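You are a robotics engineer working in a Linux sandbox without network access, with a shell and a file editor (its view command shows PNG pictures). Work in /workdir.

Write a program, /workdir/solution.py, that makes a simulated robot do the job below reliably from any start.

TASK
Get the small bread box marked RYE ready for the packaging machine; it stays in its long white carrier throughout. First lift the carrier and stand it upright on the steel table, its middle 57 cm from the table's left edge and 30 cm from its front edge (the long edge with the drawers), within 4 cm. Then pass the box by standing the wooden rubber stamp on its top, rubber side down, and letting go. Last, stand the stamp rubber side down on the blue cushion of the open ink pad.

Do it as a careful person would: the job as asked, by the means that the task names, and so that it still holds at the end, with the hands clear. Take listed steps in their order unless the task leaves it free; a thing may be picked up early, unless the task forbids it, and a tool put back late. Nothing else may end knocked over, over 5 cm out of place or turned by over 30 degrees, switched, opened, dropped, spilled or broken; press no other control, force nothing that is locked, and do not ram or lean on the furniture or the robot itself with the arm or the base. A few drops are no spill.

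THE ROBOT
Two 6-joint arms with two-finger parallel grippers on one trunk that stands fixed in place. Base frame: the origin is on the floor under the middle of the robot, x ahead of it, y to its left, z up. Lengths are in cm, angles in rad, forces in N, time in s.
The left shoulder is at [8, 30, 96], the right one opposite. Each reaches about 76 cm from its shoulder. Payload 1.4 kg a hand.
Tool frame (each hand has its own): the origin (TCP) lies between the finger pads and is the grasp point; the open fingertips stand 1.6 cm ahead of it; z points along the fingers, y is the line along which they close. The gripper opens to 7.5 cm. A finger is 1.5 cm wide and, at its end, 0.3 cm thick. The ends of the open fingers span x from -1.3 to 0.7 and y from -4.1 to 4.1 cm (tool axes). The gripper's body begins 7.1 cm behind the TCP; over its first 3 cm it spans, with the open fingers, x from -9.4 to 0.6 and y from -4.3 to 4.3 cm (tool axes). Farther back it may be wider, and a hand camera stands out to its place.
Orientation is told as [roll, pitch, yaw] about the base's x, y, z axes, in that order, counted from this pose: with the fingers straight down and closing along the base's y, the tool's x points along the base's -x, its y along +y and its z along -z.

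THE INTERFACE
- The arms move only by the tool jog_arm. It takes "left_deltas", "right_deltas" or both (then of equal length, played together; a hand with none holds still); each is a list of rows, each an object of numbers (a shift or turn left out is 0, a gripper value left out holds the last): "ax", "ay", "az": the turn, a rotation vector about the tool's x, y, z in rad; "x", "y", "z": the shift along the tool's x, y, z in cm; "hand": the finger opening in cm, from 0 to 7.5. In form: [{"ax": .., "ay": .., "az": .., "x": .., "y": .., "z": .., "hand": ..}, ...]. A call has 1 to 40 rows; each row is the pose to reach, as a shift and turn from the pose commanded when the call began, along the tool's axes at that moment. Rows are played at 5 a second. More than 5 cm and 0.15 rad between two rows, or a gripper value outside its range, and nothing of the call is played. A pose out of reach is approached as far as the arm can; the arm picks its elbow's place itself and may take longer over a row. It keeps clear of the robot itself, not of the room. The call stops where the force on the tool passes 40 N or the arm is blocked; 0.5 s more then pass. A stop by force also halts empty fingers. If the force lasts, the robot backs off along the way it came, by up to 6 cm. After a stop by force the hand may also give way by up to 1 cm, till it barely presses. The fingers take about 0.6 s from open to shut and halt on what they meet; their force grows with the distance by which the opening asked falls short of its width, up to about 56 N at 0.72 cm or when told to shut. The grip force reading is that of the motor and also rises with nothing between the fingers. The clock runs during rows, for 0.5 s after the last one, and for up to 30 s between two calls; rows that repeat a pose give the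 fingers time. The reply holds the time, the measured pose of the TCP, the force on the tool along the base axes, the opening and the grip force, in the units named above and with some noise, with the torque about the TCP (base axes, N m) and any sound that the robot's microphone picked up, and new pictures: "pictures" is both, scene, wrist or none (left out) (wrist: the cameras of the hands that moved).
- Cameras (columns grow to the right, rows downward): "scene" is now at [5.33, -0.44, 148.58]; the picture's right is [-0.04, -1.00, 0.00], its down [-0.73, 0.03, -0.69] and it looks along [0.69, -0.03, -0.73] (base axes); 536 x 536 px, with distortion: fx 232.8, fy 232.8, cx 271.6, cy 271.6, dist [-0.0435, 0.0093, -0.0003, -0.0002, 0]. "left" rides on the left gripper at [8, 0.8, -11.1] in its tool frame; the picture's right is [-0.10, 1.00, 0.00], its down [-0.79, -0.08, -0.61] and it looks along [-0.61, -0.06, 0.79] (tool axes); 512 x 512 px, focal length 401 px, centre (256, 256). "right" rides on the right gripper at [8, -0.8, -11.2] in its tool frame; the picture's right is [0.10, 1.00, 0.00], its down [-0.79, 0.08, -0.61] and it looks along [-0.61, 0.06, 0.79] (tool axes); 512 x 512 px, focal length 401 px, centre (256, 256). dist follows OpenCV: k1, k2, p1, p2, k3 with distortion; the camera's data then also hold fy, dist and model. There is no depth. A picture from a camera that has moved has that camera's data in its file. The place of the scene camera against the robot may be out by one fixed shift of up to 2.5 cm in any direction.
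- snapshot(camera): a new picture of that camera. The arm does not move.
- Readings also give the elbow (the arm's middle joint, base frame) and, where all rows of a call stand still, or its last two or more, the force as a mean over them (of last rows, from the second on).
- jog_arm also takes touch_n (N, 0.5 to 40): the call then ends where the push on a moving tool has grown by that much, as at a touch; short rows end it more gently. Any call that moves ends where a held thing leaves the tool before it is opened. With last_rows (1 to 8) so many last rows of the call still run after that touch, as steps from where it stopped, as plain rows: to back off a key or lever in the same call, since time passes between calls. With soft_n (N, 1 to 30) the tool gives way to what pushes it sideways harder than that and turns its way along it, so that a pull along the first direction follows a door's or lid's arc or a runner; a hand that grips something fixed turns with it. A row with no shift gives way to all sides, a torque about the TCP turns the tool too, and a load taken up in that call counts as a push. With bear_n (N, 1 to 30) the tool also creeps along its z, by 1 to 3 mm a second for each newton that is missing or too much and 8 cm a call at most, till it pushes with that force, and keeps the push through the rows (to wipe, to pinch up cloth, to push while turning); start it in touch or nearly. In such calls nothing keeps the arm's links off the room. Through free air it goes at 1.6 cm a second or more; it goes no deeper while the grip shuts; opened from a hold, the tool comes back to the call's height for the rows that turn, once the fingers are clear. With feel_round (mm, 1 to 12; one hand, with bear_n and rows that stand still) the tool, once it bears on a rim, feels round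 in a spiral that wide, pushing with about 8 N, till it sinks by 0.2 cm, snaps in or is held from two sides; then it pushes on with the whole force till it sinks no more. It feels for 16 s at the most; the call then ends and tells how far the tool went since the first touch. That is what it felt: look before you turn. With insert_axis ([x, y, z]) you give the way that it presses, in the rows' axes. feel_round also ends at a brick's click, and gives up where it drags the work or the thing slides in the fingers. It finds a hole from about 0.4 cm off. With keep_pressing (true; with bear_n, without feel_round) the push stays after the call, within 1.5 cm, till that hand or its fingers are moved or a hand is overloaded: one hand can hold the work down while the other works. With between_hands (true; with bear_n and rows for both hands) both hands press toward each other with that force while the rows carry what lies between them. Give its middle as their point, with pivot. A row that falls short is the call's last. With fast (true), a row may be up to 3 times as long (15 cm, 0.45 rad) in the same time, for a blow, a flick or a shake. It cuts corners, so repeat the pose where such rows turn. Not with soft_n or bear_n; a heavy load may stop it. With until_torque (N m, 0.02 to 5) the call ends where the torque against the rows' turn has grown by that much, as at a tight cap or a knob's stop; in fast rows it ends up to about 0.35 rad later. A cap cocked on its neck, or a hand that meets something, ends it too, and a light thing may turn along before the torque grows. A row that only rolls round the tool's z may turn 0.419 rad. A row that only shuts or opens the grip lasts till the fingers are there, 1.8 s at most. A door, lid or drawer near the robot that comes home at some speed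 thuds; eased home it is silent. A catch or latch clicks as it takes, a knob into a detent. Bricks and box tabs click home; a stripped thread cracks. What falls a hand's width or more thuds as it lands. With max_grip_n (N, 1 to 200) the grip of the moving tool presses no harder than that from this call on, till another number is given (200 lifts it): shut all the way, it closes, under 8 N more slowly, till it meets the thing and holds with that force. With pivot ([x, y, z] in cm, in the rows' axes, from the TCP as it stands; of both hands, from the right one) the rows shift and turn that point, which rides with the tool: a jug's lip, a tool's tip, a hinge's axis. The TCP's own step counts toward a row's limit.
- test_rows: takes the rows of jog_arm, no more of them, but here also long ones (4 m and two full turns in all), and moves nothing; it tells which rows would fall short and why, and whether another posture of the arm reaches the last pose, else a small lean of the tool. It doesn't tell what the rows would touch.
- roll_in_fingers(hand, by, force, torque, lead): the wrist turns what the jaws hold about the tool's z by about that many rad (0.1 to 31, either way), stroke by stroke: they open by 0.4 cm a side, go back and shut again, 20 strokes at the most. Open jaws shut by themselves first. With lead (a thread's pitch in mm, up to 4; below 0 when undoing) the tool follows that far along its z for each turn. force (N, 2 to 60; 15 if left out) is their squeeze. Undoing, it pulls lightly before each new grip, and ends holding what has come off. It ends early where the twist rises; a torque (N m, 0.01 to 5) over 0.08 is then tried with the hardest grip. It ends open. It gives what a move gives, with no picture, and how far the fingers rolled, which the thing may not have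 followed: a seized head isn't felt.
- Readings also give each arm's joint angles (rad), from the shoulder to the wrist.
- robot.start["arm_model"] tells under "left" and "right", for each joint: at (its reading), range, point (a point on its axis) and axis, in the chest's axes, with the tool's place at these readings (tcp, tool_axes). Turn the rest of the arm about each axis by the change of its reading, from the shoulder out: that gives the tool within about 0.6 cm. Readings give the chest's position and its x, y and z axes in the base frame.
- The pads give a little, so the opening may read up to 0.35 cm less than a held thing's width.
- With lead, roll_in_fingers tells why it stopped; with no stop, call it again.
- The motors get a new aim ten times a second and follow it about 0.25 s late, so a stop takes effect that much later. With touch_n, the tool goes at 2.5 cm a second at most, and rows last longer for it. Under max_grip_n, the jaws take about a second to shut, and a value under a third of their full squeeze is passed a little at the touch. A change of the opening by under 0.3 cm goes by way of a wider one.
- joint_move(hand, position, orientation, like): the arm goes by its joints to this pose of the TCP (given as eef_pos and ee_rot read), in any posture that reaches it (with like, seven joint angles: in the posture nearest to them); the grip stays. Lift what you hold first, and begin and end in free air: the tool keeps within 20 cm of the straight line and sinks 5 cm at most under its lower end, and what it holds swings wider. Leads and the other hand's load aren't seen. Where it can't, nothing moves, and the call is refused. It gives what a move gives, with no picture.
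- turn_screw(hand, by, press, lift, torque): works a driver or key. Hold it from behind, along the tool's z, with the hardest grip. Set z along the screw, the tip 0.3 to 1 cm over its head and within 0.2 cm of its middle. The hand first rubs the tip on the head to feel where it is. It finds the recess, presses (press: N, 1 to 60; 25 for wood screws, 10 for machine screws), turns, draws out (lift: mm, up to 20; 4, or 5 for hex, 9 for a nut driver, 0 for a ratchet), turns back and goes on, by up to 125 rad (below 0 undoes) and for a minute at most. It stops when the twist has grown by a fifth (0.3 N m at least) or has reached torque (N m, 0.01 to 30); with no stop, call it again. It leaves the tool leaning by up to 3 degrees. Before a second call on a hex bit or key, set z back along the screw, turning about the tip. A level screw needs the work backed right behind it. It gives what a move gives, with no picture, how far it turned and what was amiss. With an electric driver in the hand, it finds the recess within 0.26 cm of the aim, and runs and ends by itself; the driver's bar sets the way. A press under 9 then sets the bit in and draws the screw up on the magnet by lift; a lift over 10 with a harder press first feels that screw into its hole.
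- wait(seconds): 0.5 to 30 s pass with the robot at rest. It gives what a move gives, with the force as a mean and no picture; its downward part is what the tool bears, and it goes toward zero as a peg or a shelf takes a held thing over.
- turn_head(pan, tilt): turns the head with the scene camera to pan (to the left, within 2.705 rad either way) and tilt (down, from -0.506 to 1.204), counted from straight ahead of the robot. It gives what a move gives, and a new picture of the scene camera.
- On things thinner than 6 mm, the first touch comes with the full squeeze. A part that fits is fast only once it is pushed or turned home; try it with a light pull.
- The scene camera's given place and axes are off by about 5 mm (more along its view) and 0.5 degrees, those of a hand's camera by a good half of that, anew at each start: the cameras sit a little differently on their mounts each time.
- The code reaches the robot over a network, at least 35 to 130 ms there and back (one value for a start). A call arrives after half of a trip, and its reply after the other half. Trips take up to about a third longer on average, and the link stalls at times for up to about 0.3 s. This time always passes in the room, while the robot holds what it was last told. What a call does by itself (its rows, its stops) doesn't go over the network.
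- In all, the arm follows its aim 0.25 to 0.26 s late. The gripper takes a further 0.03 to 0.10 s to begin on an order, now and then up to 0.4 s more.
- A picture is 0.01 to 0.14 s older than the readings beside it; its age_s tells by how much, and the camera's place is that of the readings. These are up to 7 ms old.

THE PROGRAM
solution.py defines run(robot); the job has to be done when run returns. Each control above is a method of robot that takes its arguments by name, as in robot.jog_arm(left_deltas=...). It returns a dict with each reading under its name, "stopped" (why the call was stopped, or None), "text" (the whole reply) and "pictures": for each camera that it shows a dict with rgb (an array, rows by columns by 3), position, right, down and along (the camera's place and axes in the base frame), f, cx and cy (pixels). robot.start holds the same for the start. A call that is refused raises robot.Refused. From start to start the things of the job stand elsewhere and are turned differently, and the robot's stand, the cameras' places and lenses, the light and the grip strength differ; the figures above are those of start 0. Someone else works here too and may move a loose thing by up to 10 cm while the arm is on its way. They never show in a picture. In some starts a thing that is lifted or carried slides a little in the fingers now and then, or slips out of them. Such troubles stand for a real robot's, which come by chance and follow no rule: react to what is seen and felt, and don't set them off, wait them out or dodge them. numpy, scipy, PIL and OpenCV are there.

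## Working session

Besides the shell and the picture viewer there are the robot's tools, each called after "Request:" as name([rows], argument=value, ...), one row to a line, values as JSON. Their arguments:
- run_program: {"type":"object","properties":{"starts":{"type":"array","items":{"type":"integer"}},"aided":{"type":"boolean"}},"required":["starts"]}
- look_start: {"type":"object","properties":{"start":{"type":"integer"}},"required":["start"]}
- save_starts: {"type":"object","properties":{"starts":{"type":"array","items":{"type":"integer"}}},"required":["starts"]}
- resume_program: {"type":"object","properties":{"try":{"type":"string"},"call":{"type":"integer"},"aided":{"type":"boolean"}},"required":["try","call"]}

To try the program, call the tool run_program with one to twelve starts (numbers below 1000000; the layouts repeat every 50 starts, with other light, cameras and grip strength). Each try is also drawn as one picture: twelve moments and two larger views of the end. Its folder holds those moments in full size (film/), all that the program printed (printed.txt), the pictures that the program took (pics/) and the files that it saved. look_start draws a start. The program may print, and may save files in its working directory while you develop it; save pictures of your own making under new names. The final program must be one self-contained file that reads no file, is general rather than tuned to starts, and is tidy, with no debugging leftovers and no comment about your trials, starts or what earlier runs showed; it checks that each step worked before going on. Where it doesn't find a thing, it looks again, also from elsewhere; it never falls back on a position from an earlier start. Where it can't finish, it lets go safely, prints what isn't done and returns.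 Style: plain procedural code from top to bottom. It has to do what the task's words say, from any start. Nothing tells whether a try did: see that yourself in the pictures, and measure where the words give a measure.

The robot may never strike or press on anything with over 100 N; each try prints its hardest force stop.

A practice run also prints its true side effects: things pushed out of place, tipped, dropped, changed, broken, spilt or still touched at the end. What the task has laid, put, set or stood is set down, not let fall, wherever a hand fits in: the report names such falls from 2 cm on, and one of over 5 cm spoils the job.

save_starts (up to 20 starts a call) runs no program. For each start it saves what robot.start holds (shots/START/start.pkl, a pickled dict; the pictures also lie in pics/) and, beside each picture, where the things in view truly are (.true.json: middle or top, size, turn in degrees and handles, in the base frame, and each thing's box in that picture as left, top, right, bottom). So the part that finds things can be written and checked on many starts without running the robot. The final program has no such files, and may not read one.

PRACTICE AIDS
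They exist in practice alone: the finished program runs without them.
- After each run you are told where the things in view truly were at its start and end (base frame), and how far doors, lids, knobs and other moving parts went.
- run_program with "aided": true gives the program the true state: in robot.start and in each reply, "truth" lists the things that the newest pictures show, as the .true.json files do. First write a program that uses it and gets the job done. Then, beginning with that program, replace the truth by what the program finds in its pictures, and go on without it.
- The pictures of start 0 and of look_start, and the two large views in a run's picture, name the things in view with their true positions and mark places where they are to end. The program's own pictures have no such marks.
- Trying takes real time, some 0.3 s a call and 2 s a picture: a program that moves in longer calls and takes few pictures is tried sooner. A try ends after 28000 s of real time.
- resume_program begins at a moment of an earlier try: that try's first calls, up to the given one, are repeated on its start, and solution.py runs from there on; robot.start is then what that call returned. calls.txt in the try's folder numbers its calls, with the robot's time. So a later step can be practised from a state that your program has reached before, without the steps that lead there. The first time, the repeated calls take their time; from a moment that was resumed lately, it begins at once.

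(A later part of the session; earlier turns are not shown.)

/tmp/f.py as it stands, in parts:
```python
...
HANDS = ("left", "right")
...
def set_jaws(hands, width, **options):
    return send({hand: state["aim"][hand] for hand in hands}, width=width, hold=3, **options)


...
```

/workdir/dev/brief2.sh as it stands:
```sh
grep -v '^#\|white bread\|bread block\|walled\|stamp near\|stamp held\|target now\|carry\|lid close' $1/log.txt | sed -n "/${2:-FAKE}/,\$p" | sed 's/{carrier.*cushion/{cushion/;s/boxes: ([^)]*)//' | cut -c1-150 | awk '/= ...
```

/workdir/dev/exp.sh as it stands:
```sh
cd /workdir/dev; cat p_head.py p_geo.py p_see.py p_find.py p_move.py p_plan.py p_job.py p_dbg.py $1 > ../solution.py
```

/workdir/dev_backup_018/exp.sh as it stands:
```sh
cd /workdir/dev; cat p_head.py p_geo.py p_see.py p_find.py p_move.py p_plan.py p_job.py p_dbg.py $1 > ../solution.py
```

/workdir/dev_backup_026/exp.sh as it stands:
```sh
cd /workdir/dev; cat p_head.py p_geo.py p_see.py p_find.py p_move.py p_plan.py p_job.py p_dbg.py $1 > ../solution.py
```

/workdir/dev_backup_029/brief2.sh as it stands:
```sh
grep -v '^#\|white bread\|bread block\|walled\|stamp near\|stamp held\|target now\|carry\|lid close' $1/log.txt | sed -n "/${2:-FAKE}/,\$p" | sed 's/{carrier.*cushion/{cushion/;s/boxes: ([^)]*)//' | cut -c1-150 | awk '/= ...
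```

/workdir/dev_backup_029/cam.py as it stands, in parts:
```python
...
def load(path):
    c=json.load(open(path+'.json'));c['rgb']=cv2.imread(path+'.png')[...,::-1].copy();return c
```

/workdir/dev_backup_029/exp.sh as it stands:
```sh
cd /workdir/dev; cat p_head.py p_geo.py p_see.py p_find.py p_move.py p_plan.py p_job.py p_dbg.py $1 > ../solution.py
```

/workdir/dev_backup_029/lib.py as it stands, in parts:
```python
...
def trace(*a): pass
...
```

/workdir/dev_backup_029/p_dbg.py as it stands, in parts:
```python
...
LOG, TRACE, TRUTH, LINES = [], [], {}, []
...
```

```bash
cd /workdir/runs/033_start34; grep -n -A22 "stamp plan (left, cushion, \[66.1, 31.43" log.txt | cut -c1-140; sed -n '/carry plan/,/stamp plan/p' log.txt | grep -v "snapshot" | cut -c1-150 | head -70
```

```text
296:>> stamp plan (left, cushion, [66.1, 31.43, 87.4], 35, -50, 10, 3.70)
297-#153 r [27.8, -48.0, 109.8] dip 35 hd -25 q 2.00 Fz 1 w 7.50 t 264
298-#154 l [61.3, 31.4, 92.6] dip 36 hd 10 q 1.64 Fz -0 w 7.47 t 267
299-#155 snapshot ['left']
300->> cushion close <64.8 31.2 88.7 y16 t3>
301-#156 l [40.2, -3.8, 97.2] dip 41 hd -50 q 1.78 Fz -1 w 7.47 t 272
302-#157 snapshot ['left']
303->> stamp first (<47.3 -15.2 87.7 y130 t4>, 0.82)
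304-#158 l [44.5, -11.4, 93.2] dip 36 hd -50 q 1.58 Fz -1 w 7.47 t 275
305-#159 snapshot ['left']
306->> stamp near (<47.4 -15.2 87.4 y131 t3>, 0.77)
307-#160 l [47.6, -15.1, 92.9] dip 36 hd -51 q 1.27 Fz -2 w 7.47 t 278
308-#161 snapshot ['left']
309->> stamp near (<47.1 -14.9 87.2 y133 t6>, 0.74)
310-#162 l [46.9, -14.5, 91.3] dip 38 hd -51 q 1.33 Fz -0 w 7.47 t 280
311-#163 l [46.8, -14.5, 92.1] dip 37 hd -50 q 1.31 Fz -3 w 7.47 t 282
312-#164 l [42.0, -8.8, 95.8] dip 37 hd -50 q 1.68 Fz 1 w 7.47 t 284
313-#165 l [28.1, 48.1, 109.6] dip 36 hd 25 q 1.98 Fz -5 w 7.47 t 288
314-#166 turn_head [0.08, 0.87]
315->> survey {carrier: <71.1 -5.6 86.0 y0 t0>, lid: <71.7 -5.4 97.5 y-0 t0>, cushion: <66.1 31.4 87.4 y17 t0>, boxes: (<83.7 39.8 86.0 y-3 
316->> stamp plan (left, cushion, [66.11, 31.44, 87.4], 42, -50, 10, 5.67)
317-#167 l [61.2, 31.1, 92.7] dip 43 hd 10 q 1.46 Fz 2 w 7.47 t 298
318-#168 snapshot ['left']
>> carry plan (<71.0 -4.9 86.0 y-0 t0>, {left: <-2.0 19.0 10.4 y180 t120>, right: <-1.9 -18.6 10.7 y180 t120>})
#11 l [52.2, 16.6, 99.9] dip 30 hd -1 q 1.94 Fz -1 w 7.50 t 24
#11 r [52.6, -19.6, 100.2] dip 28 hd 1 q 1.98 Fz -2 w 7.50 t 24
#12 l [52.7, 16.4, 96.9] dip 29 hd -1 q 2.01 Fz 2 w 7.50 t 26
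#12 r [52.8, -19.6, 97.2] dip 27 hd 1 q 2.07 Fz 3 w 7.50 t 26
#13 l [52.8, 16.8, 96.8] dip 29 hd -0 q 2.01 Fz 2 w 0.78 t 28
#13 r [52.8, -19.9, 97.1] dip 27 hd 0 q 2.07 Fz 2 w 0.78 t 28
      = walled loaf carrier [54.5, -1.7, 92.9] y0.0 t0
#16 l [52.9, 16.7, 98.1] dip 29 hd 0 q 1.97 Fz -9 w 0.78 t 30
#16 r [53.1, -20.1, 98.4] dip 27 hd -0 q 2.02 Fz -10 w 0.78 t 30
      = walled loaf carrier [54.7, -1.8, 93.8] y0.0 t0
>> carry ({left: 1.94, right: 1.85}, {left: 0.00, right: 0.01})
#19 l [54.3, 16.3, 107.8] dip 20 hd -1 q 1.80 Fz -0 w 0.00 t 31
#19 r [52.5, -20.9, 101.0] dip 30 hd 1 q 1.91 Fz -10 w 0.79 t 31
      = walled loaf carrier [53.6, -3.1, 94.8] y0.0 t6
>> carry ({left: 1.94, right: 1.85}, {left: 3.60, right: 0.14})
#21 r [52.1, -21.1, 100.3] dip 32 hd -0 q 1.91 Fz -1 w 0.78 t 32
   TEXT stopped in row 1 (left hand): the held thing left the tool; the commanded pose is now the measured one
      = walled loaf carrier [53.5, -3.1, 94.7] y0.0 t5
#22 r [52.5, -20.6, 97.6] dip 31 hd -0 q 2.00 Fz 0 w 0.79 t 34
      = walled loaf carrier [54.0, -2.4, 93.2] y0.0 t2
#23 l [54.2, 16.4, 107.4] dip 21 hd -1 q 1.80 Fz -1 w 0.00 t 35
#23 r [52.4, -20.5, 97.5] dip 31 hd -0 q 2.00 Fz -1 w 0.79 t 35
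      = walled loaf carrier [53.9, -2.4, 93.2] y0.0 t2
#24 l [54.2, 16.4, 107.4] dip 21 hd -1 q 1.80 Fz 1 w 7.47 t 37
#24 r [52.7, -20.5, 97.8] dip 30 hd 0 q 2.00 Fz -0 w 7.46 t 37
      = walled loaf carrier [54.0, -2.4, 92.9] y0.0 t0
#25 l [42.4, 16.6, 114.1] dip 22 hd -1 q 1.86 Fz 2 w 7.47 t 40
#25 r [41.2, -20.4, 105.5] dip 29 hd 1 q 2.14 Fz 1 w 7.46 t 40
#26 l [27.9, 47.9, 110.0] dip 36 hd 25 q 1.98 Fz -4 w 7.47 t 43
#26 r [28.0, -48.0, 110.1] dip 34 hd -25 q 2.00 Fz -5 w 7.46 t 43
#27 joint_move ['right', [28.0, -48.0, 110.0], [-2.7755575615628914e-17, -0.9599310885968811, -0.43633231299858233], [-0.85, -0.55, 0.0, 1.997, 0.764,
#28 turn_head [0.08, 0.87]
>> survey {carrier: <54.0 -2.2 86.0 y-1 t0>, lid: <54.5 -2.1 97.5 y-1 t0>, cushion: <66.1 31.6 87.4 y17 t0>, boxes: (<83.6 40.0 86.0 y-3 t0>, <80.5 -4
>> off goal [-17.03, 2.69, -0.0]
#29 l [39.6, 11.4, 100.4] dip 45 hd -1 q 1.90 Fz -3 w 7.47 t 51
#29 r [39.7, -14.7, 100.8] dip 43 hd -1 q 1.98 Fz -3 w 7.46 t 51
>> carrier by hands {left: <53.9 -3.2 86.5 y-0 t4>, right: <54.1 -1.8 86.6 y0 t3>}
>> carry plan (<71.0 -5.1 86.0 y-0 t0>, {left: <-2.0 19.0 10.4 y180 t120>, right: <-1.9 -18.6 10.7 y180 t120>})
#33 l [51.4, 15.8, 99.4] dip 31 hd -0 q 1.95 Fz -1 w 7.47 t 55
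#33 r [51.9, -20.4, 100.3] dip 29 hd -0 q 2.00 Fz -2 w 7.46 t 55
#34 l [52.0, 15.7, 99.9] dip 30 hd -0 q 1.92 Fz -1 w 7.47 t 56
#35 l [52.2, 15.7, 96.8] dip 30 hd -0 q 2.00 Fz 2 w 7.47 t 58
#35 r [52.2, -20.4, 97.2] dip 28 hd 0 q 2.09 Fz 3 w 7.46 t 58
#36 l [52.4, 16.1, 96.7] dip 29 hd 0 q 2.01 Fz 2 w 0.79 t 60
#36 r [52.2, -20.6, 97.1] dip 28 hd -0 q 2.09 Fz 3 w 0.78 t 60
      = walled loaf carrier [54.1, -2.3, 92.9] y0.0 t0
#39 l [52.5, 16.2, 98.0] dip 30 hd 0 q 1.96 Fz -10 w 0.78 t 63
#39 r [52.4, -20.6, 98.3] dip 28 hd -0 q 2.04 Fz -8 w 0.78 t 63
      = walled loaf carrier [54.0, -2.4, 93.7] y0.0 t1
>> carry ({left: 2.00, right: 1.77}, {left: 0.01, right: 0.01})
#42 l [53.8, 15.7, 107.0] dip 22 hd -0 q 1.80 Fz -4 w 0.00 t 64
#42 r [52.0, -21.4, 101.0] dip 31 hd 0 q 1.92 Fz -12 w 0.78 t 64
      = walled loaf carrier [53.3, -3.5, 94.8] y0.0 t6
>> carry ({left: 2.00, right: 1.77}, {left: 3.60, right: 0.07})
#44 r [51.6, -21.5, 100.2] dip 33 hd -1 q 1.93 Fz -3 w 0.79 t 65
   TEXT stopped in row 1 (left hand): the held thing left the tool; the commanded pose is now the measured one
      = walled loaf carrier [53.2, -3.5, 94.6] y-1.0 t6
#45 r [51.9, -21.2, 97.8] dip 31 hd -1 q 2.02 Fz 1 w 0.79 t 67
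      = walled loaf carrier [53.6, -3.1, 93.4] y0.0 t3
#46 l [53.8, 15.9, 106.5] dip 22 hd -0 q 1.81 Fz 2 w 0.00 t 68
#46 r [51.9, -21.2, 97.6] dip 31 hd -1 q 2.02 Fz -3 w 0.78 t 68
      = walled loaf carrier [53.5, -3.0, 93.3] y0.0 t3
#47 l [53.7, 15.9, 106.4] dip 23 hd -0 q 1.81 Fz 1 w 7.50 t 70
#47 r [52.1, -21.2, 97.9] dip 31 hd -0 q 2.02 Fz -2 w 7.48 t 70
      = walled loaf carrier [53.7, -3.1, 92.9] y0.0 t0
#48 l [42.0, 16.1, 112.8] dip 24 hd -1 q 1.87 Fz 2 w 7.50 t 73
#48 r [40.6, -21.1, 105.5] dip 29 hd 1 q 2.15 Fz 2 w 7.48 t 73
#49 l [28.1, 48.3, 109.8] dip 36 hd 25 q 1.97 Fz -0 w 7.50 t 76
#49 r [28.2, -47.9, 110.1] dip 34 hd -25 q 2.00 Fz -4 w 7.48 t 76
```

```bash
cd /workdir/dev; cat > t_loss.py <<'E'
from lib import *
for n in (20,21,22,23,24,25,26,27,28,29,30,32,33):
    ds=sorted(glob.glob('/workdir/runs/%03d_*'%n));out=[]
    for d in ds:
        if not os.path.exists(d+'/trace.pkl'): continue
        TR=pickle.load(open(d+'/trace.pkl','rb'));cs=[]
        for i,name,v in TR:
            if name=='carry plan': cs.append([])
            if name=='carry': cs[-1].append(dict(v[1]))
        s=''
        for c in cs:
            if c and max(c[-1].values())>1.2:
                h=max(c[-1],key=c[-1].get);s+=' %s@%d(%s)'%(h[0],len(c),','.join('%.1f'%x[h] for x in c[-3:]))
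            elif c and max(max(x.values()) for x in c)>.45: s+=' ~'+max(HANDS,key=lambda h:c[-1][h])[0]+'%.1f'%max(c[-1].values())
        if s: out.append(d.split('start')[-1]+':'+s)
    print(n,len(ds),' | '.join(out))
E
python3 t_loss.py
```

```text
20 12 51: r@1(5.4) r@3(0.0,0.0,5.4) | 53: r@4(0.0,0.0,3.6) l@2(0.0,3.6) | 57: ~l0.5 | 58: r@2(0.0,3.6) | 62: l@2(0.0,3.6)
21 12 67: r@2(0.0,3.6) ~r0.8 | 69: r@2(0.1,3.6) | 71: ~r0.5 | 72: l@5(0.0,0.0,3.6)
22 0 
23 0 
24 0 
25 12 75: ~l0.5
26 6 
27 12 111: r@2(0.0,3.6) ~l0.5 | 112: l@1(3.6) l@2(0.0,3.6) r@2(0.0,3.6) r@2(0.0,3.6) | 115: ~r0.5 | 116: ~l0.5 | 117: l@5(0.0,0.0,3.6) | 151: r@1(5.4) r@1(5.4) | 169: ~r0.9
28 12 121: ~l0.6 | 122: ~l0.6
29 6 152: r@5(0.0,0.0,3.6) l@2(0.0,3.6) l@3(0.0,0.0,3.6) | 163: l@2(0.0,3.6)
30 12 253: r@2(0.0,3.6) | 266: ~l0.7 | 277: ~l0.6
32 1 
33 6 201: ~l0.6 | 34: l@2(0.0,3.6) l@2(0.0,3.6) | 62: ~r0.5 | 71: r@1(3.6) l@1(2.3)
```

```bash
cd /workdir/dev; cat > x5.py <<'E'

_follow = follow; _carry = carry_stamp; FAKE = {'n': 0}
def carry_stamp(hand, held, goal, margin):
    global follow
    rng = np.random.default_rng(int(abs(LOG[0][1]['left_eef_pos'][0] * 1000 + LOG[0][1]['right_force'][0] * 77 + LOG[0][1]['left_force'][1] * 1300)))
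    which, share = rng.integers(2), rng.uniform(0.1, 0.75)
    FAKE['n'] += 1
    if FAKE['n'] - 1 != which:
        return _carry(hand, held, goal, margin)
    def cut(paths, **options):
        global follow
        follow = _follow
        path = paths[hand]; marks = np.cumsum([0] + [np.linalg.norm(a[0] - b[0]) for a, b in zip(path, path[1:])])
        _follow({hand: path[:max(int(np.searchsorted(marks, share * marks[-1])), 2)]}, **options)
        trace('FAKE drop', (which, share)); set_jaws([hand], 7.0); set_jaws([hand], 0.0)
        return False
    follow = cut
    return _carry(hand, held, goal, margin)
E
bash exp.sh x5.py
```

```text
(no output)
```

Request:
run_program(starts=[80,81,82,83,85,86,87,88,89,300,304,305], aided=true)

```text
start 80: the program ran to its end; ended at 224 s after 117 calls; force stops 0; side effects: none; picture: runs/034_start80/film.png
truly, at the start (base frame, cm): walled loaf carrier middle [47.6, -15.1, 92.9], turned 0.0 degrees; buffer table top [80.0, -29.0, 86.0], turned -90.0 degrees; rubber stamp middle [43.4, 15.6, 89.9], turned 108.0 degrees; small rye bread box middle [48.1, -15.0, 92.0], turned -90.0 degrees; ink pad top [55.5, 16.0, 87.4], turned -90.0 degrees; ink pad middle [59.1, 16.0, 86.8], turned -90.0 degrees; tool drawer middle [57.5, 6.0, 74.3], slid to 0.0 (shut 0.0, open 36.0); small white bread box middle [75.1, 26.0, 91.5], turned -92.0 degrees
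truly, at the end (base frame, cm): walled loaf carrier middle [71.0, -15.2, 92.9], turned 0.0 degrees; buffer table top [80.0, -29.0, 86.0], turned -90.0 degrees; rubber stamp middle [54.9, 15.9, 91.3], turned 89.0 degrees; small rye bread box middle [71.5, -15.1, 92.0], turned -90.0 degrees; ink pad top [55.5, 16.0, 87.4], turned -90.0 degrees
truly, parts that move: tool drawer slides from 0 (shut) to 360 (open) mm: 0 at the start, 0 to 0 on the way, 0 at the end; supply drawer slides from 0 (shut) to 360 (open) mm: 0 at the start, 0 to 0 on the way, 0 at the end; feed pusher slides from 0 (shut) to 1280 (open) mm: 0 at the start, 0 to 0 on the way, 0 at the end
Done.

start 81: the program ran to its end; ended at 364 s after 180 calls; force stops 0; side effects: none; picture: runs/034_start81/film.png
truly, at the start (base frame, cm): walled loaf carrier middle [49.5, -5.2, 92.9], turned 0.0 degrees; buffer table top [75.0, -24.0, 86.0], turned -90.0 degrees; rubber stamp middle [43.7, 28.3, 89.9], turned 154.0 degrees; small rye bread box middle [50.0, -5.1, 92.0], turned -90.0 degrees; ink pad top [60.5, 27.4, 87.4], turned 130.0 degrees; ink pad middle [57.7, 25.1, 86.8], turned 130.0 degrees; tool drawer middle [52.5, 11.0, 74.3], slid to 0.0 (shut 0.0, open 36.0); small white bread box middle [77.0, 35.9, 91.5], turned -92.0 degrees; supply drawer middle [52.5, -59.0, 74.3], slid to 0.0 (shut 0.0, open 36.0)
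truly, at the end (base frame, cm): walled loaf carrier middle [65.7, -9.4, 92.9], turned 0.0 degrees; buffer table top [75.0, -24.0, 86.0], turned -90.0 degrees; rubber stamp middle [59.8, 27.0, 91.3], turned 132.0 degrees; small rye bread box middle [66.2, -9.2, 92.0], turned -90.0 degrees; ink pad top [60.5, 27.4, 87.4], turned 130.0 degrees; supply drawer middle [52.5, -59.0, 74.3], slid to 0.0 (shut 0.0, open 36.0)
truly, parts that move: tool drawer slides from 0 (shut) to 360 (open) mm: 0 at the start, 0 to 0 on the way, 0 at the end; supply drawer slides from 0 (shut) to 360 (open) mm: 0 at the start, 0 to 0 on the way, 0 at the end; feed pusher slides from 0 (shut) to 1280 (open) mm: 0 at the start, 0 to 0 on the way, 0 at the end
Done.

start 82: the program ran to its end; ended at 251 s after 137 calls; force stops 0; side effects: none; picture: runs/034_start82/film.png
truly, at the start (base frame, cm): walled loaf carrier middle [49.5, -15.2, 92.9], turned 0.0 degrees; buffer table top [75.0, -34.0, 86.0], turned -90.0 degrees; rubber stamp middle [40.1, 23.0, 89.9], turned 150.0 degrees; small rye bread box middle [50.0, -15.1, 92.0], turned -90.0 degrees; ink pad top [63.2, 22.3, 87.4], turned 175.0 degrees; ink pad middle [62.9, 18.7, 86.8], turned 175.0 degrees; tool drawer middle [52.5, 1.0, 74.3], slid to 0.0 (shut 0.0, open 36.0)
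truly, at the end (base frame, cm): walled loaf carrier middle [65.7, -20.9, 92.9], turned 0.0 degrees; buffer table top [75.0, -34.0, 86.0], turned -90.0 degrees; rubber stamp middle [62.2, 22.2, 91.3], turned 174.0 degrees; small rye bread box middle [66.2, -20.8, 92.0], turned -90.0 degrees; ink pad top [63.2, 22.3, 87.4], turned 174.0 degrees
truly, parts that move: tool drawer slides from 0 (shut) to 360 (open) mm: 0 at the start, 0 to 0 on the way, 0 at the end; supply drawer slides from 0 (shut) to 360 (open) mm: 0 at the start, 0 to 0 on the way, 0 at the end; feed pusher slides from 0 (shut) to 1280 (open) mm: 0 at the start, 0 to 0 on the way, 0 at the end
Done.

start 83: the program ran to its end; ended at 266 s after 88 calls; force stops 0; side effects: stamp tipped; stamp was dropped, not set down; rubber stamp was let fall 8 cm into its place; picture: runs/034_start83/film.png
truly, at the start (base frame, cm): walled loaf carrier middle [44.5, -5.2, 92.9], turned 0.0 degrees; buffer table top [70.0, -29.0, 86.0], turned -90.0 degrees; rubber stamp middle [40.9, 23.8, 89.9], turned -95.0 degrees; small rye bread box middle [45.0, -5.1, 92.0], turned -90.0 degrees; ink pad top [56.5, 32.9, 87.4], turned 130.0 degrees; ink pad middle [53.7, 30.6, 86.8], turned 130.0 degrees; supply drawer middle [47.5, -64.0, 74.3], slid to 0.0 (shut 0.0, open 36.0); tool drawer middle [47.5, 6.0, 74.3], slid to 0.0 (shut 0.0, open 36.0); bread block middle [70.0, -50.0, 91.9]; small white bread box middle [72.0, 35.9, 91.5], turned -92.0 degrees; writing pad middle [70.0, -70.0, 86.4], turned -94.0 degrees
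truly, at the end (base frame, cm): walled loaf carrier middle [61.3, -15.0, 92.9], turned -1.0 degrees; buffer table top [70.0, -29.0, 86.0], turned -90.0 degrees; rubber stamp middle [48.9, 4.5, 87.6], turned -69.0 degrees; small rye bread box middle [61.8, -14.8, 92.0], turned -91.0 degrees; ink pad top [56.5, 32.9, 87.4], turned 130.0 degrees; ink pad middle [53.7, 30.6, 86.8], turned 130.0 degrees; supply drawer middle [47.5, -64.0, 74.3], slid to 0.0 (shut 0.0, open 36.0)
truly, parts that move: supply drawer slides from 0 (shut) to 360 (open) mm: 0 at the start, 0 to 0 on the way, 0 at the end; tool drawer slides from 0 (shut) to 360 (open) mm: 0 at the start, 0 to 0 on the way, 0 at the end; feed pusher slides from 0 (shut) to 1280 (open) mm: 0 at the start, 0 to 0 on the way, 0 at the end
Not done: passing the box; standing the stamp on the ink pad

start 85: the program ran to its end; ended at 330 s after 114 calls; force stops 0; side effects: stamp tipped; stamp was dropped, not set down; picture: runs/034_start85/film.png
truly, at the start (base frame, cm): walled loaf carrier middle [49.5, -4.0, 92.9], turned 0.0 degrees; buffer table top [75.0, -24.0, 86.0], turned -90.0 degrees; rubber stamp middle [45.5, 26.0, 89.9], turned -164.0 degrees; small rye bread box middle [50.0, -3.9, 92.0], turned -90.0 degrees; ink pad top [59.5, 36.4, 87.4], turned 96.0 degrees; ink pad middle [55.9, 36.0, 86.8], turned 96.0 degrees; tool drawer middle [52.5, 11.0, 74.3], slid to 0.0 (shut 0.0, open 36.0); supply drawer middle [52.5, -59.0, 74.3], slid to 0.0 (shut 0.0, open 36.0); bread block middle [75.0, -45.0, 91.9]
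truly, at the end (base frame, cm): walled loaf carrier middle [65.8, -10.1, 92.9], turned 1.0 degrees; buffer table top [75.0, -24.0, 86.0], turned -90.0 degrees; rubber stamp middle [50.8, -60.2, 88.2], turned 125.0 degrees; small rye bread box middle [66.3, -9.9, 92.0], turned -89.0 degrees; ink pad top [59.5, 36.4, 87.4], turned 96.0 degrees; ink pad middle [55.9, 36.0, 86.8], turned 96.0 degrees; supply drawer middle [52.5, -59.0, 74.3], slid to 0.0 (shut 0.0, open 36.0)
truly, parts that move: tool drawer slides from 0 (shut) to 360 (open) mm: 0 at the start, 0 to 0 on the way, 0 at the end; supply drawer slides from 0 (shut) to 360 (open) mm: 0 at the start, 0 to 0 on the way, 0 at the end; feed pusher slides from 0 (shut) to 1280 (open) mm: 0 at the start, 0 to 0 on the way, 0 at the end
Not done: standing the stamp on the ink pad

start 86: the program ran to its end; ended at 443 s after 188 calls; force stops 0; side effects: none; picture: runs/034_start86/film.png
truly, at the start (base frame, cm): walled loaf carrier middle [54.5, -13.8, 92.9], turned 0.0 degrees; buffer table top [80.0, -39.0, 86.0], turned -90.0 degrees; rubber stamp middle [44.9, 16.1, 89.9], turned -12.0 degrees; small rye bread box middle [55.0, -13.7, 92.0], turned -90.0 degrees; ink pad top [66.4, 24.9, 87.4], turned 69.0 degrees; ink pad middle [63.0, 26.2, 86.8], turned 69.0 degrees; tool drawer middle [57.5, -4.0, 74.3], slid to 0.0 (shut 0.0, open 36.0); small white bread box middle [82.0, 27.3, 91.5], turned -92.0 degrees
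truly, at the end (base frame, cm): walled loaf carrier middle [69.5, -24.1, 92.9], turned 0.0 degrees; buffer table top [80.0, -39.0, 86.0], turned -90.0 degrees; rubber stamp middle [65.9, 24.8, 91.3], turned -112.0 degrees; small rye bread box middle [70.0, -24.0, 92.0], turned -90.0 degrees; ink pad top [66.4, 24.9, 87.4], turned 69.0 degrees
truly, parts that move: tool drawer slides from 0 (shut) to 360 (open) mm: 0 at the start, 0 to 0 on the way, 0 at the end; supply drawer slides from 0 (shut) to 360 (open) mm: 0 at the start, 0 to 0 on the way, 0 at the end; feed pusher slides from 0 (shut) to 1280 (open) mm: 0 at the start, 0 to 0 on the way, 0 at the end; tunnel guard lid turns from 0 (shut) to 195 (open) degrees: -0 at the start, -0 to -0 on the way, -0 at the end
Done.

start 87: the program ran to its end; ended at 347 s after 168 calls; force stops 0; side effects: none; picture: runs/034_start87/film.png
truly, at the start (base frame, cm): walled loaf carrier middle [49.5, -13.5, 92.9], turned 0.0 degrees; buffer table top [75.0, -24.0, 86.0], turned -90.0 degrees; rubber stamp middle [41.6, 24.1, 89.9], turned -112.0 degrees; small rye bread box middle [50.0, -13.4, 92.0], turned -90.0 degrees; ink pad top [60.9, 26.4, 87.4], turned 161.0 degrees; ink pad middle [59.7, 23.0, 86.8], turned 161.0 degrees; tool drawer middle [52.5, 11.0, 74.3], slid to 0.0 (shut 0.0, open 36.0); supply drawer middle [52.5, -59.0, 74.3], slid to 0.0 (shut 0.0, open 36.0)
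truly, at the end (base frame, cm): walled loaf carrier middle [65.9, -9.6, 92.9], turned 0.0 degrees; buffer table top [75.0, -24.0, 86.0], turned -90.0 degrees; rubber stamp middle [59.7, 27.2, 91.3], turned -20.0 degrees; small rye bread box middle [66.4, -9.4, 92.0], turned -90.0 degrees; ink pad top [60.9, 26.4, 87.4], turned 161.0 degrees; supply drawer middle [52.5, -59.0, 74.3], slid to 0.0 (shut 0.0, open 36.0)
truly, parts that move: tool drawer slides from 0 (shut) to 360 (open) mm: 0 at the start, 0 to 0 on the way, 0 at the end; supply drawer slides from 0 (shut) to 360 (open) mm: 0 at the start, 0 to 0 on the way, 0 at the end; feed pusher slides from 0 (shut) to 1280 (open) mm: 0 at the start, 0 to 0 on the way, 0 at the end
Done.

start 88: the program ran to its end; ended at 285 s after 161 calls; force stops 0; side effects: none; picture: runs/034_start88/film.png
truly, at the start (base frame, cm): walled loaf carrier middle [49.5, -6.4, 92.9], turned 0.0 degrees; buffer table top [75.0, -29.0, 86.0], turned -90.0 degrees; rubber stamp middle [43.2, 29.0, 89.9], turned 146.0 degrees; small rye bread box middle [50.0, -6.3, 92.0], turned -90.0 degrees; ink pad middle [57.6, 34.0, 86.8], turned -173.0 degrees; tool drawer middle [52.5, 6.0, 74.3], slid to 0.0 (shut 0.0, open 36.0); small white bread box middle [77.0, 34.7, 91.5], turned -92.0 degrees; supply drawer middle [52.5, -64.0, 74.3], slid to 0.0 (shut 0.0, open 36.0)
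truly, at the end (base frame, cm): walled loaf carrier middle [65.8, -14.2, 92.9], turned 0.0 degrees; buffer table top [75.0, -29.0, 86.0], turned -90.0 degrees; rubber stamp middle [56.4, 38.9, 91.3], turned -173.0 degrees; small rye bread box middle [66.3, -14.1, 92.0], turned -90.0 degrees; ink pad top [57.2, 37.6, 87.4], turned -173.0 degrees; ink pad middle [57.6, 34.0, 86.8], turned -173.0 degrees
truly, parts that move: tool drawer slides from 0 (shut) to 360 (open) mm: 0 at the start, 0 to 0 on the way, 0 at the end; supply drawer slides from 0 (shut) to 360 (open) mm: 0 at the start, 0 to 0 on the way, 0 at the end; feed pusher slides from 0 (shut) to 1280 (open) mm: 0 at the start, 0 to 0 on the way, 0 at the end; tunnel guard lid turns from 0 (shut) to 195 (open) degrees: -0 at the start, -0 to -0 on the way, -0 at the end
Done.

start 89: the program ran to its end; ended at 331 s after 114 calls; force stops 0; side effects: stamp was dropped, not set down; rubber stamp was let fall 14 cm into its place; picture: runs/034_start89/film.png
truly, at the start (base frame, cm): walled loaf carrier middle [42.0, -15.1, 92.9], turned 0.0 degrees; buffer table top [75.0, -29.0, 86.0], turned -90.0 degrees; rubber stamp middle [40.4, 23.0, 89.9], turned -156.0 degrees; small rye bread box middle [42.5, -15.0, 92.0], turned -90.0 degrees; ink pad top [49.9, 16.0, 87.4], turned -90.0 degrees; ink pad middle [53.5, 16.0, 86.8], turned -90.0 degrees; supply drawer middle [52.5, -64.0, 74.3], slid to 0.0 (shut 0.0, open 36.0); tool drawer middle [52.5, 6.0, 74.3], slid to 0.0 (shut 0.0, open 36.0); bread block middle [75.0, -50.0, 91.9]; small white bread box middle [69.5, 26.0, 91.5], turned -92.0 degrees
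truly, at the end (base frame, cm): walled loaf carrier middle [65.9, -14.8, 92.9], turned 1.0 degrees; buffer table top [75.0, -29.0, 86.0], turned -90.0 degrees; rubber stamp middle [55.9, -6.9, 89.9], turned -118.0 degrees; small rye bread box middle [66.4, -14.7, 92.0], turned -89.0 degrees; ink pad top [49.9, 16.0, 87.4], turned -90.0 degrees
truly, parts that move: supply drawer slides from 0 (shut) to 360 (open) mm: 0 at the start, 0 to 0 on the way, 0 at the end; tool drawer slides from 0 (shut) to 360 (open) mm: 0 at the start, 0 to 0 on the way, 0 at the end; feed pusher slides from 0 (shut) to 1280 (open) mm: 0 at the start, 0 to 0 on the way, 0 at the end
Not done: standing the stamp on the ink pad

start 300: the program ran to its end; ended at 256 s after 130 calls; force stops 0; side effects: none; picture: runs/034_start300/film.png
truly, at the start (base frame, cm): walled loaf carrier middle [54.5, -15.4, 92.9], turned 0.0 degrees; buffer table top [80.0, -39.0, 86.0], turned -90.0 degrees; rubber stamp middle [51.5, 11.6, 89.9], turned -143.0 degrees; small rye bread box middle [55.0, -15.3, 92.0], turned -90.0 degrees; ink pad top [66.2, 26.2, 87.4], turned 79.0 degrees; ink pad middle [62.6, 26.9, 86.8], turned 79.0 degrees; tool drawer middle [57.5, -4.0, 74.3], slid to 0.0 (shut 0.0, open 36.0); small white bread box middle [82.0, 25.7, 91.5], turned -92.0 degrees
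truly, at the end (base frame, cm): walled loaf carrier middle [70.0, -23.9, 92.9], turned 0.0 degrees; buffer table top [80.0, -39.0, 86.0], turned -90.0 degrees; rubber stamp middle [65.7, 26.2, 91.3], turned -102.0 degrees; small rye bread box middle [70.5, -23.8, 92.0], turned -90.0 degrees; ink pad top [66.2, 26.2, 87.4], turned 79.0 degrees
truly, parts that move: tool drawer slides from 0 (shut) to 360 (open) mm: 0 at the start, 0 to 0 on the way, 0 at the end; supply drawer slides from 0 (shut) to 360 (open) mm: 0 at the start, 0 to 0 on the way, 0 at the end; feed pusher slides from 0 (shut) to 1280 (open) mm: 0 at the start, 0 to 0 on the way, 0 at the end; tunnel guard lid turns from 0 (shut) to 195 (open) degrees: -0 at the start, -0 to -0 on the way, -0 at the end
Done.

start 304: the program ran to its end; ended at 344 s after 166 calls; force stops 0; side effects: none; picture: runs/034_start304/film.png
truly, at the start (base frame, cm): walled loaf carrier middle [49.5, -4.2, 92.9], turned 0.0 degrees; buffer table top [75.0, -24.0, 86.0], turned -90.0 degrees; rubber stamp middle [40.5, 27.9, 89.9], turned 60.0 degrees; small rye bread box middle [50.0, -4.1, 92.0], turned -90.0 degrees; ink pad top [71.1, 22.8, 87.4], turned 179.0 degrees; tool drawer middle [52.5, 11.0, 74.3], slid to 0.0 (shut 0.0, open 36.0); supply drawer middle [52.5, -59.0, 74.3], slid to 0.0 (shut 0.0, open 36.0); bread block middle [75.0, -45.0, 91.9]; ink pad middle [71.0, 19.2, 86.8], turned 179.0 degrees
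truly, at the end (base frame, cm): walled loaf carrier middle [66.1, -10.3, 92.9], turned 0.0 degrees; buffer table top [75.0, -24.0, 86.0], turned -90.0 degrees; rubber stamp middle [69.5, 22.5, 91.3], turned 178.0 degrees; small rye bread box middle [66.6, -10.2, 92.0], turned -90.0 degrees; ink pad top [71.1, 22.8, 87.4], turned 179.0 degrees
truly, parts that move: tool drawer slides from 0 (shut) to 360 (open) mm: 0 at the start, 0 to 0 on the way, 0 at the end; supply drawer slides from 0 (shut) to 360 (open) mm: 0 at the start, 0 to 0 on the way, 0 at the end; feed pusher slides from 0 (shut) to 1280 (open) mm: 0 at the start, 0 to 0 on the way, 0 at the end
Done.

start 305: the program ran to its end; ended at 386 s after 191 calls; force stops 0; side effects: none; picture: runs/034_start305/film.png
truly, at the start (base frame, cm): walled loaf carrier middle [54.5, -16.2, 92.9], turned 0.0 degrees; buffer table top [80.0, -39.0, 86.0], turned -90.0 degrees; rubber stamp middle [47.2, 17.5, 89.9], turned 154.0 degrees; small rye bread box middle [55.0, -16.1, 92.0], turned -90.0 degrees; ink pad top [66.6, 11.4, 87.4], turned 72.0 degrees; ink pad middle [63.2, 12.5, 86.8], turned 72.0 degrees; tool drawer middle [57.5, -4.0, 74.3], slid to 0.0 (shut 0.0, open 36.0); small white bread box middle [82.0, 24.9, 91.5], turned -92.0 degrees
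truly, at the end (base frame, cm): walled loaf carrier middle [69.8, -24.1, 92.9], turned 0.0 degrees; buffer table top [80.0, -39.0, 86.0], turned -90.0 degrees; rubber stamp middle [66.1, 11.4, 91.3], turned 71.0 degrees; small rye bread box middle [70.3, -23.9, 92.0], turned -90.0 degrees; ink pad top [66.6, 11.4, 87.4], turned 72.0 degrees
truly, parts that move: tool drawer slides from 0 (shut) to 360 (open) mm: 0 at the start, 0 to 0 on the way, 0 at the end; supply drawer slides from 0 (shut) to 360 (open) mm: 0 at the start, 0 to 0 on the way, 0 at the end; feed pusher slides from 0 (shut) to 1280 (open) mm: 0 at the start, 0 to 0 on the way, 0 at the end
Done.
```

```bash
cd /workdir/dev; for k in 83 85 89; do echo "== $k"; bash brief2.sh ../runs/034_start$k | head -40; done
```

```text
== 83
>> FAKE drop (0, 0.33)
      = rubber stamp [48.9, 4.5, 87.6] y-69.0 t89
>> survey {cushion: <56.2 32.4 87.4 y128 t0>, , stamp: <48.0 3.3 86.0 y22 t0>}
>> stamp plan (right, lid, [61.77, -15.46, 97.5], 35, 10, 20, 10.77)
>> stamp first (<45.8 2.2 87.0 y123 t106>, 0.80)
>> survey {cushion: <56.1 32.4 87.4 y128 t0>, }
>> righting plan None
>> survey {cushion: <56.2 32.4 87.4 y128 t0>, }
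>> stamp plan (right, lid, [61.78, -15.46, 97.5], 35, 0, 20, 10.28)
>> stamp first (<57.0 -14.6 93.1 y93 t2>, 0.32)
>> stamp first (<56.1 -16.6 93.8 y96 t1>, 0.29)
>> survey {cushion: <56.2 32.3 87.4 y129 t0>, }
>> stamp plan (left, table, [42.97, -15.15, 86.0], 35, 0, -50, 12.77)
>> stamp first (<63.0 38.2 91.0 y70 t3>, 0.45)
>> stamp first (<59.2 32.0 93.0 y132 t7>, 0.33)
>> survey {cushion: <56.2 32.4 87.4 y129 t0>, }
== 85
>> FAKE drop (1, 0.13)
      = rubber stamp [63.4, -11.3, 101.5] y173.0 t3
   TEXT stopped in row 13 (right hand): the held thing left the tool; the commanded pose is now the measured one
      = rubber stamp [50.8, -60.2, 88.2] y125.0 t108
>> survey {cushion: <59.9 36.9 87.4 y98 t0>, , stamp: <77.9 46.1 86.0 y29 t0>}
>> survey {cushion: <59.9 36.8 87.4 y98 t0>, }
>> stamp plan (right, table, [48.35, 0.14, 86.0], 30, 20, 50, 8.02)
>> stamp first (<64.4 -14.7 94.7 y6 t1>, 0.37)
>> stamp first (<67.6 -14.4 92.5 y8 t2>, 0.38)
>> survey {cushion: <59.8 36.8 87.4 y98 t0>, }
>> stamp plan (left, table, [48.36, -8.86, 86.0], 35, 10, -40, 6.13)
>> stamp first (<68.5 33.1 90.0 y-3 t3>, 0.43)
>> stamp first (<68.6 32.8 90.2 y-2 t4>, 0.43)
>> survey {cushion: <59.9 36.8 87.4 y98 t0>, , stamp: <82.7 -41.4 86.0 y153 t0>}
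>> survey {cushion: <59.8 36.8 87.4 y98 t0>, }
== 89
>> FAKE drop (1, 0.45)
   TEXT heard: thud
      = rubber stamp [55.9, -6.9, 89.9] y-118.0 t0
>> survey {cushion: <50.6 16.5 87.4 y90 t0>, , stamp: <57.2 -7.3 86.0 y50 t0>}
>> survey {cushion: <50.6 16.6 87.4 y90 t0>, , stamp: <81.4 23.2 86.0 y12 t0>}
>> survey {cushion: <50.6 16.6 87.4 y90 t0>, }
>> stamp plan (right, cushion, [50.58, 16.55, 87.4], 26, -10, 80, 5.84)
>> cushion close <49.9 15.8 87.7 y89 t0>
>> stamp first (<59.8 -11.7 94.9 y82 t2>, 0.34)
>> stamp first (<62.7 -10.6 93.8 y89 t2>, 0.31)
>> survey {cushion: <50.4 16.0 87.4 y90 t0>, }
>> stamp plan (left, table, [48.38, -4.57, 86.0], 35, -20, -40, 6.12)
>> stamp first (<50.2 17.6 86.8 y86 t91>, 0.65)
>> survey {cushion: <50.5 16.0 87.4 y90 t0>, }
>> righting plan None
>> survey {cushion: <50.5 16.0 87.4 y90 t0>, }
```

```bash
cd /workdir/runs/034_start85; grep -B14 -A22 "FAKE drop" log.txt | cut -c1-150
```

```text
#71 snapshot ['right']
>> stamp near (<65.9 -10.1 97.9 y-3 t3>, 0.78)
#72 r [66.2, -10.3, 103.9] dip 25 hd 10 q 1.07 Fz -2 w 7.49 t 128
#73 r [66.1, -10.3, 103.6] dip 25 hd 10 q 1.08 Fz 2 w 7.49 t 129
#74 snapshot ['right']
>> stamp near (<66.0 -10.2 97.9 y-5 t4>, 0.77)
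#75 r [66.2, -10.4, 103.6] dip 25 hd 10 q 1.08 Fz 1 w 2.87 t 132
      = rubber stamp [65.2, -10.4, 101.4] y176.0 t1
#76 r [66.1, -10.4, 106.1] dip 26 hd 10 q 0.94 Fz -4 w 2.87 t 134
      = rubber stamp [65.1, -10.4, 103.9] y176.0 t1
#77 snapshot ['right']
>> stamp held (<65.7 -10.3 100.5 y-2 t2>, 0.78)
#78 r [62.6, -11.2, 105.8] dip 28 hd 10 q 1.18 Fz 1 w 2.87 t 137
      = rubber stamp [61.7, -11.6, 103.6] y176.0 t2
>> FAKE drop (1, 0.13)
#79 r [62.6, -11.2, 106.0] dip 27 hd 10 q 1.19 Fz -2 w 7.03 t 138
      = rubber stamp [63.5, -11.7, 101.4] y174.0 t0
#80 r [62.7, -11.1, 106.2] dip 27 hd 10 q 1.19 Fz 0 w 2.48 t 141
      = rubber stamp [63.4, -11.3, 101.5] y173.0 t3
#81 snapshot ['right']
>> stamp held (<62.4 -11.4 98.3 y-2 t2>, 0.46)
#82 r [49.0, -13.0, 105.8] dip 27 hd 12 q 1.88 Fz -2 w 0.00 t 145
   TEXT stopped in row 13 (right hand): the held thing left the tool; the commanded pose is now the measured one
      = rubber stamp [46.5, -56.0, 89.0] y79.0 t102
#83 r [49.1, -13.1, 105.8] dip 27 hd 12 q 1.88 Fz -1 w 0.00 t 146
      = rubber stamp [50.8, -60.2, 88.2] y125.0 t108
#84 r [49.1, -13.1, 106.0] dip 27 hd 12 q 1.87 Fz -1 w 7.46 t 148
#85 r [46.6, -13.7, 112.2] dip 28 hd 11 q 1.68 Fz -3 w 7.46 t 150
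#86 r [27.9, -47.9, 109.8] dip 35 hd -26 q 2.00 Fz -0 w 7.46 t 153
#87 joint_move ['right', [28.0, -48.0, 110.0], [-2.7755575615628914e-17, -0.9599310885968811, -0.43633231299858233], [-0.834, -0.55, 0.0, 2.0, 0.768, 
#88 turn_head [0.08, 0.87]
#89 turn_head [0.3, 0.95]
>> survey {carrier: <66.2 -9.7 86.0 y1 t0>, lid: <66.8 -9.4 97.5 y-1 t0>, cushion: <59.9 36.9 87.4 y98 t0>, boxes: (<77.6 37.7 86.0 y-1 t0>, <76.4 -45
#90 turn_head [0.08, 0.87]
#91 turn_head [0.3, 0.95]
#92 turn_head [-0.15, 0.8]
#93 turn_head [0.1, 1.1]
```

```bash
cd /workdir/dev; ls; cat build.sh; wc -l p_*.py
```

```text
aim.py
ba.py
base.py
brief.sh
brief2.sh
build.sh
cal.py
cal_stamp.py
cam.py
e.py
e1.py
e2.py
e3.py
e4.py
e5.py
ed.py
exp.sh
final.py
kin.py
lib.py
m.png
mm.py
mont.py
old_job.txt
p_aid.py
p_dbg.py
p_find.py
p_geo.py
p_head.py
p_job.py
p_move.py
p_plan.py
p_see.py
pnp1.py
reach.py
scan.py
show.py
stiff.py
sum.py
t_again.py
t_block.py
t_bolt.py
t_bolt2.py
t_car.py
t_cfar.py
t_cfar2.py
t_close.py
t_cshow.py
t_cush.py
t_deep.py
t_err.py
t_far.py
t_fin.py
t_fin2.py
t_fin3.py
t_fin4.py
t_g.py
t_goal.py
t_head.py
t_leak.py
t_lift.py
t_light.py
t_loss.py
t_moved.py
t_near.py
t_onc.py
t_onc2.py
t_one.py
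t_p1.py
t_plan.py
t_reach.py
t_rect.py
t_right.py
t_sfar.py
t_slip.py
t_sslip.py
t_stamp.py
t_syn.py
t_tab.py
t_tip.py
t_w.py
t_w2.py
t_w3.py
t_yaw.py
t_yaw2.py
t_yaw3.py
tab.py
x1.py
x2.py
x3.py
x4.py
x5.py
z.png
z1.png
z2.png
z3.png
z4.png
zoom.py
cd /workdir/dev; cat p_head.py p_geo.py p_see.py p_find.py p_move.py p_plan.py p_job.py p_dbg.py > ../solution.py
  138 p_aid.py
   49 p_dbg.py
  388 p_find.py
  136 p_geo.py
   64 p_head.py
  281 p_job.py
  232 p_move.py
  290 p_plan.py
  149 p_see.py
 1727 total
```

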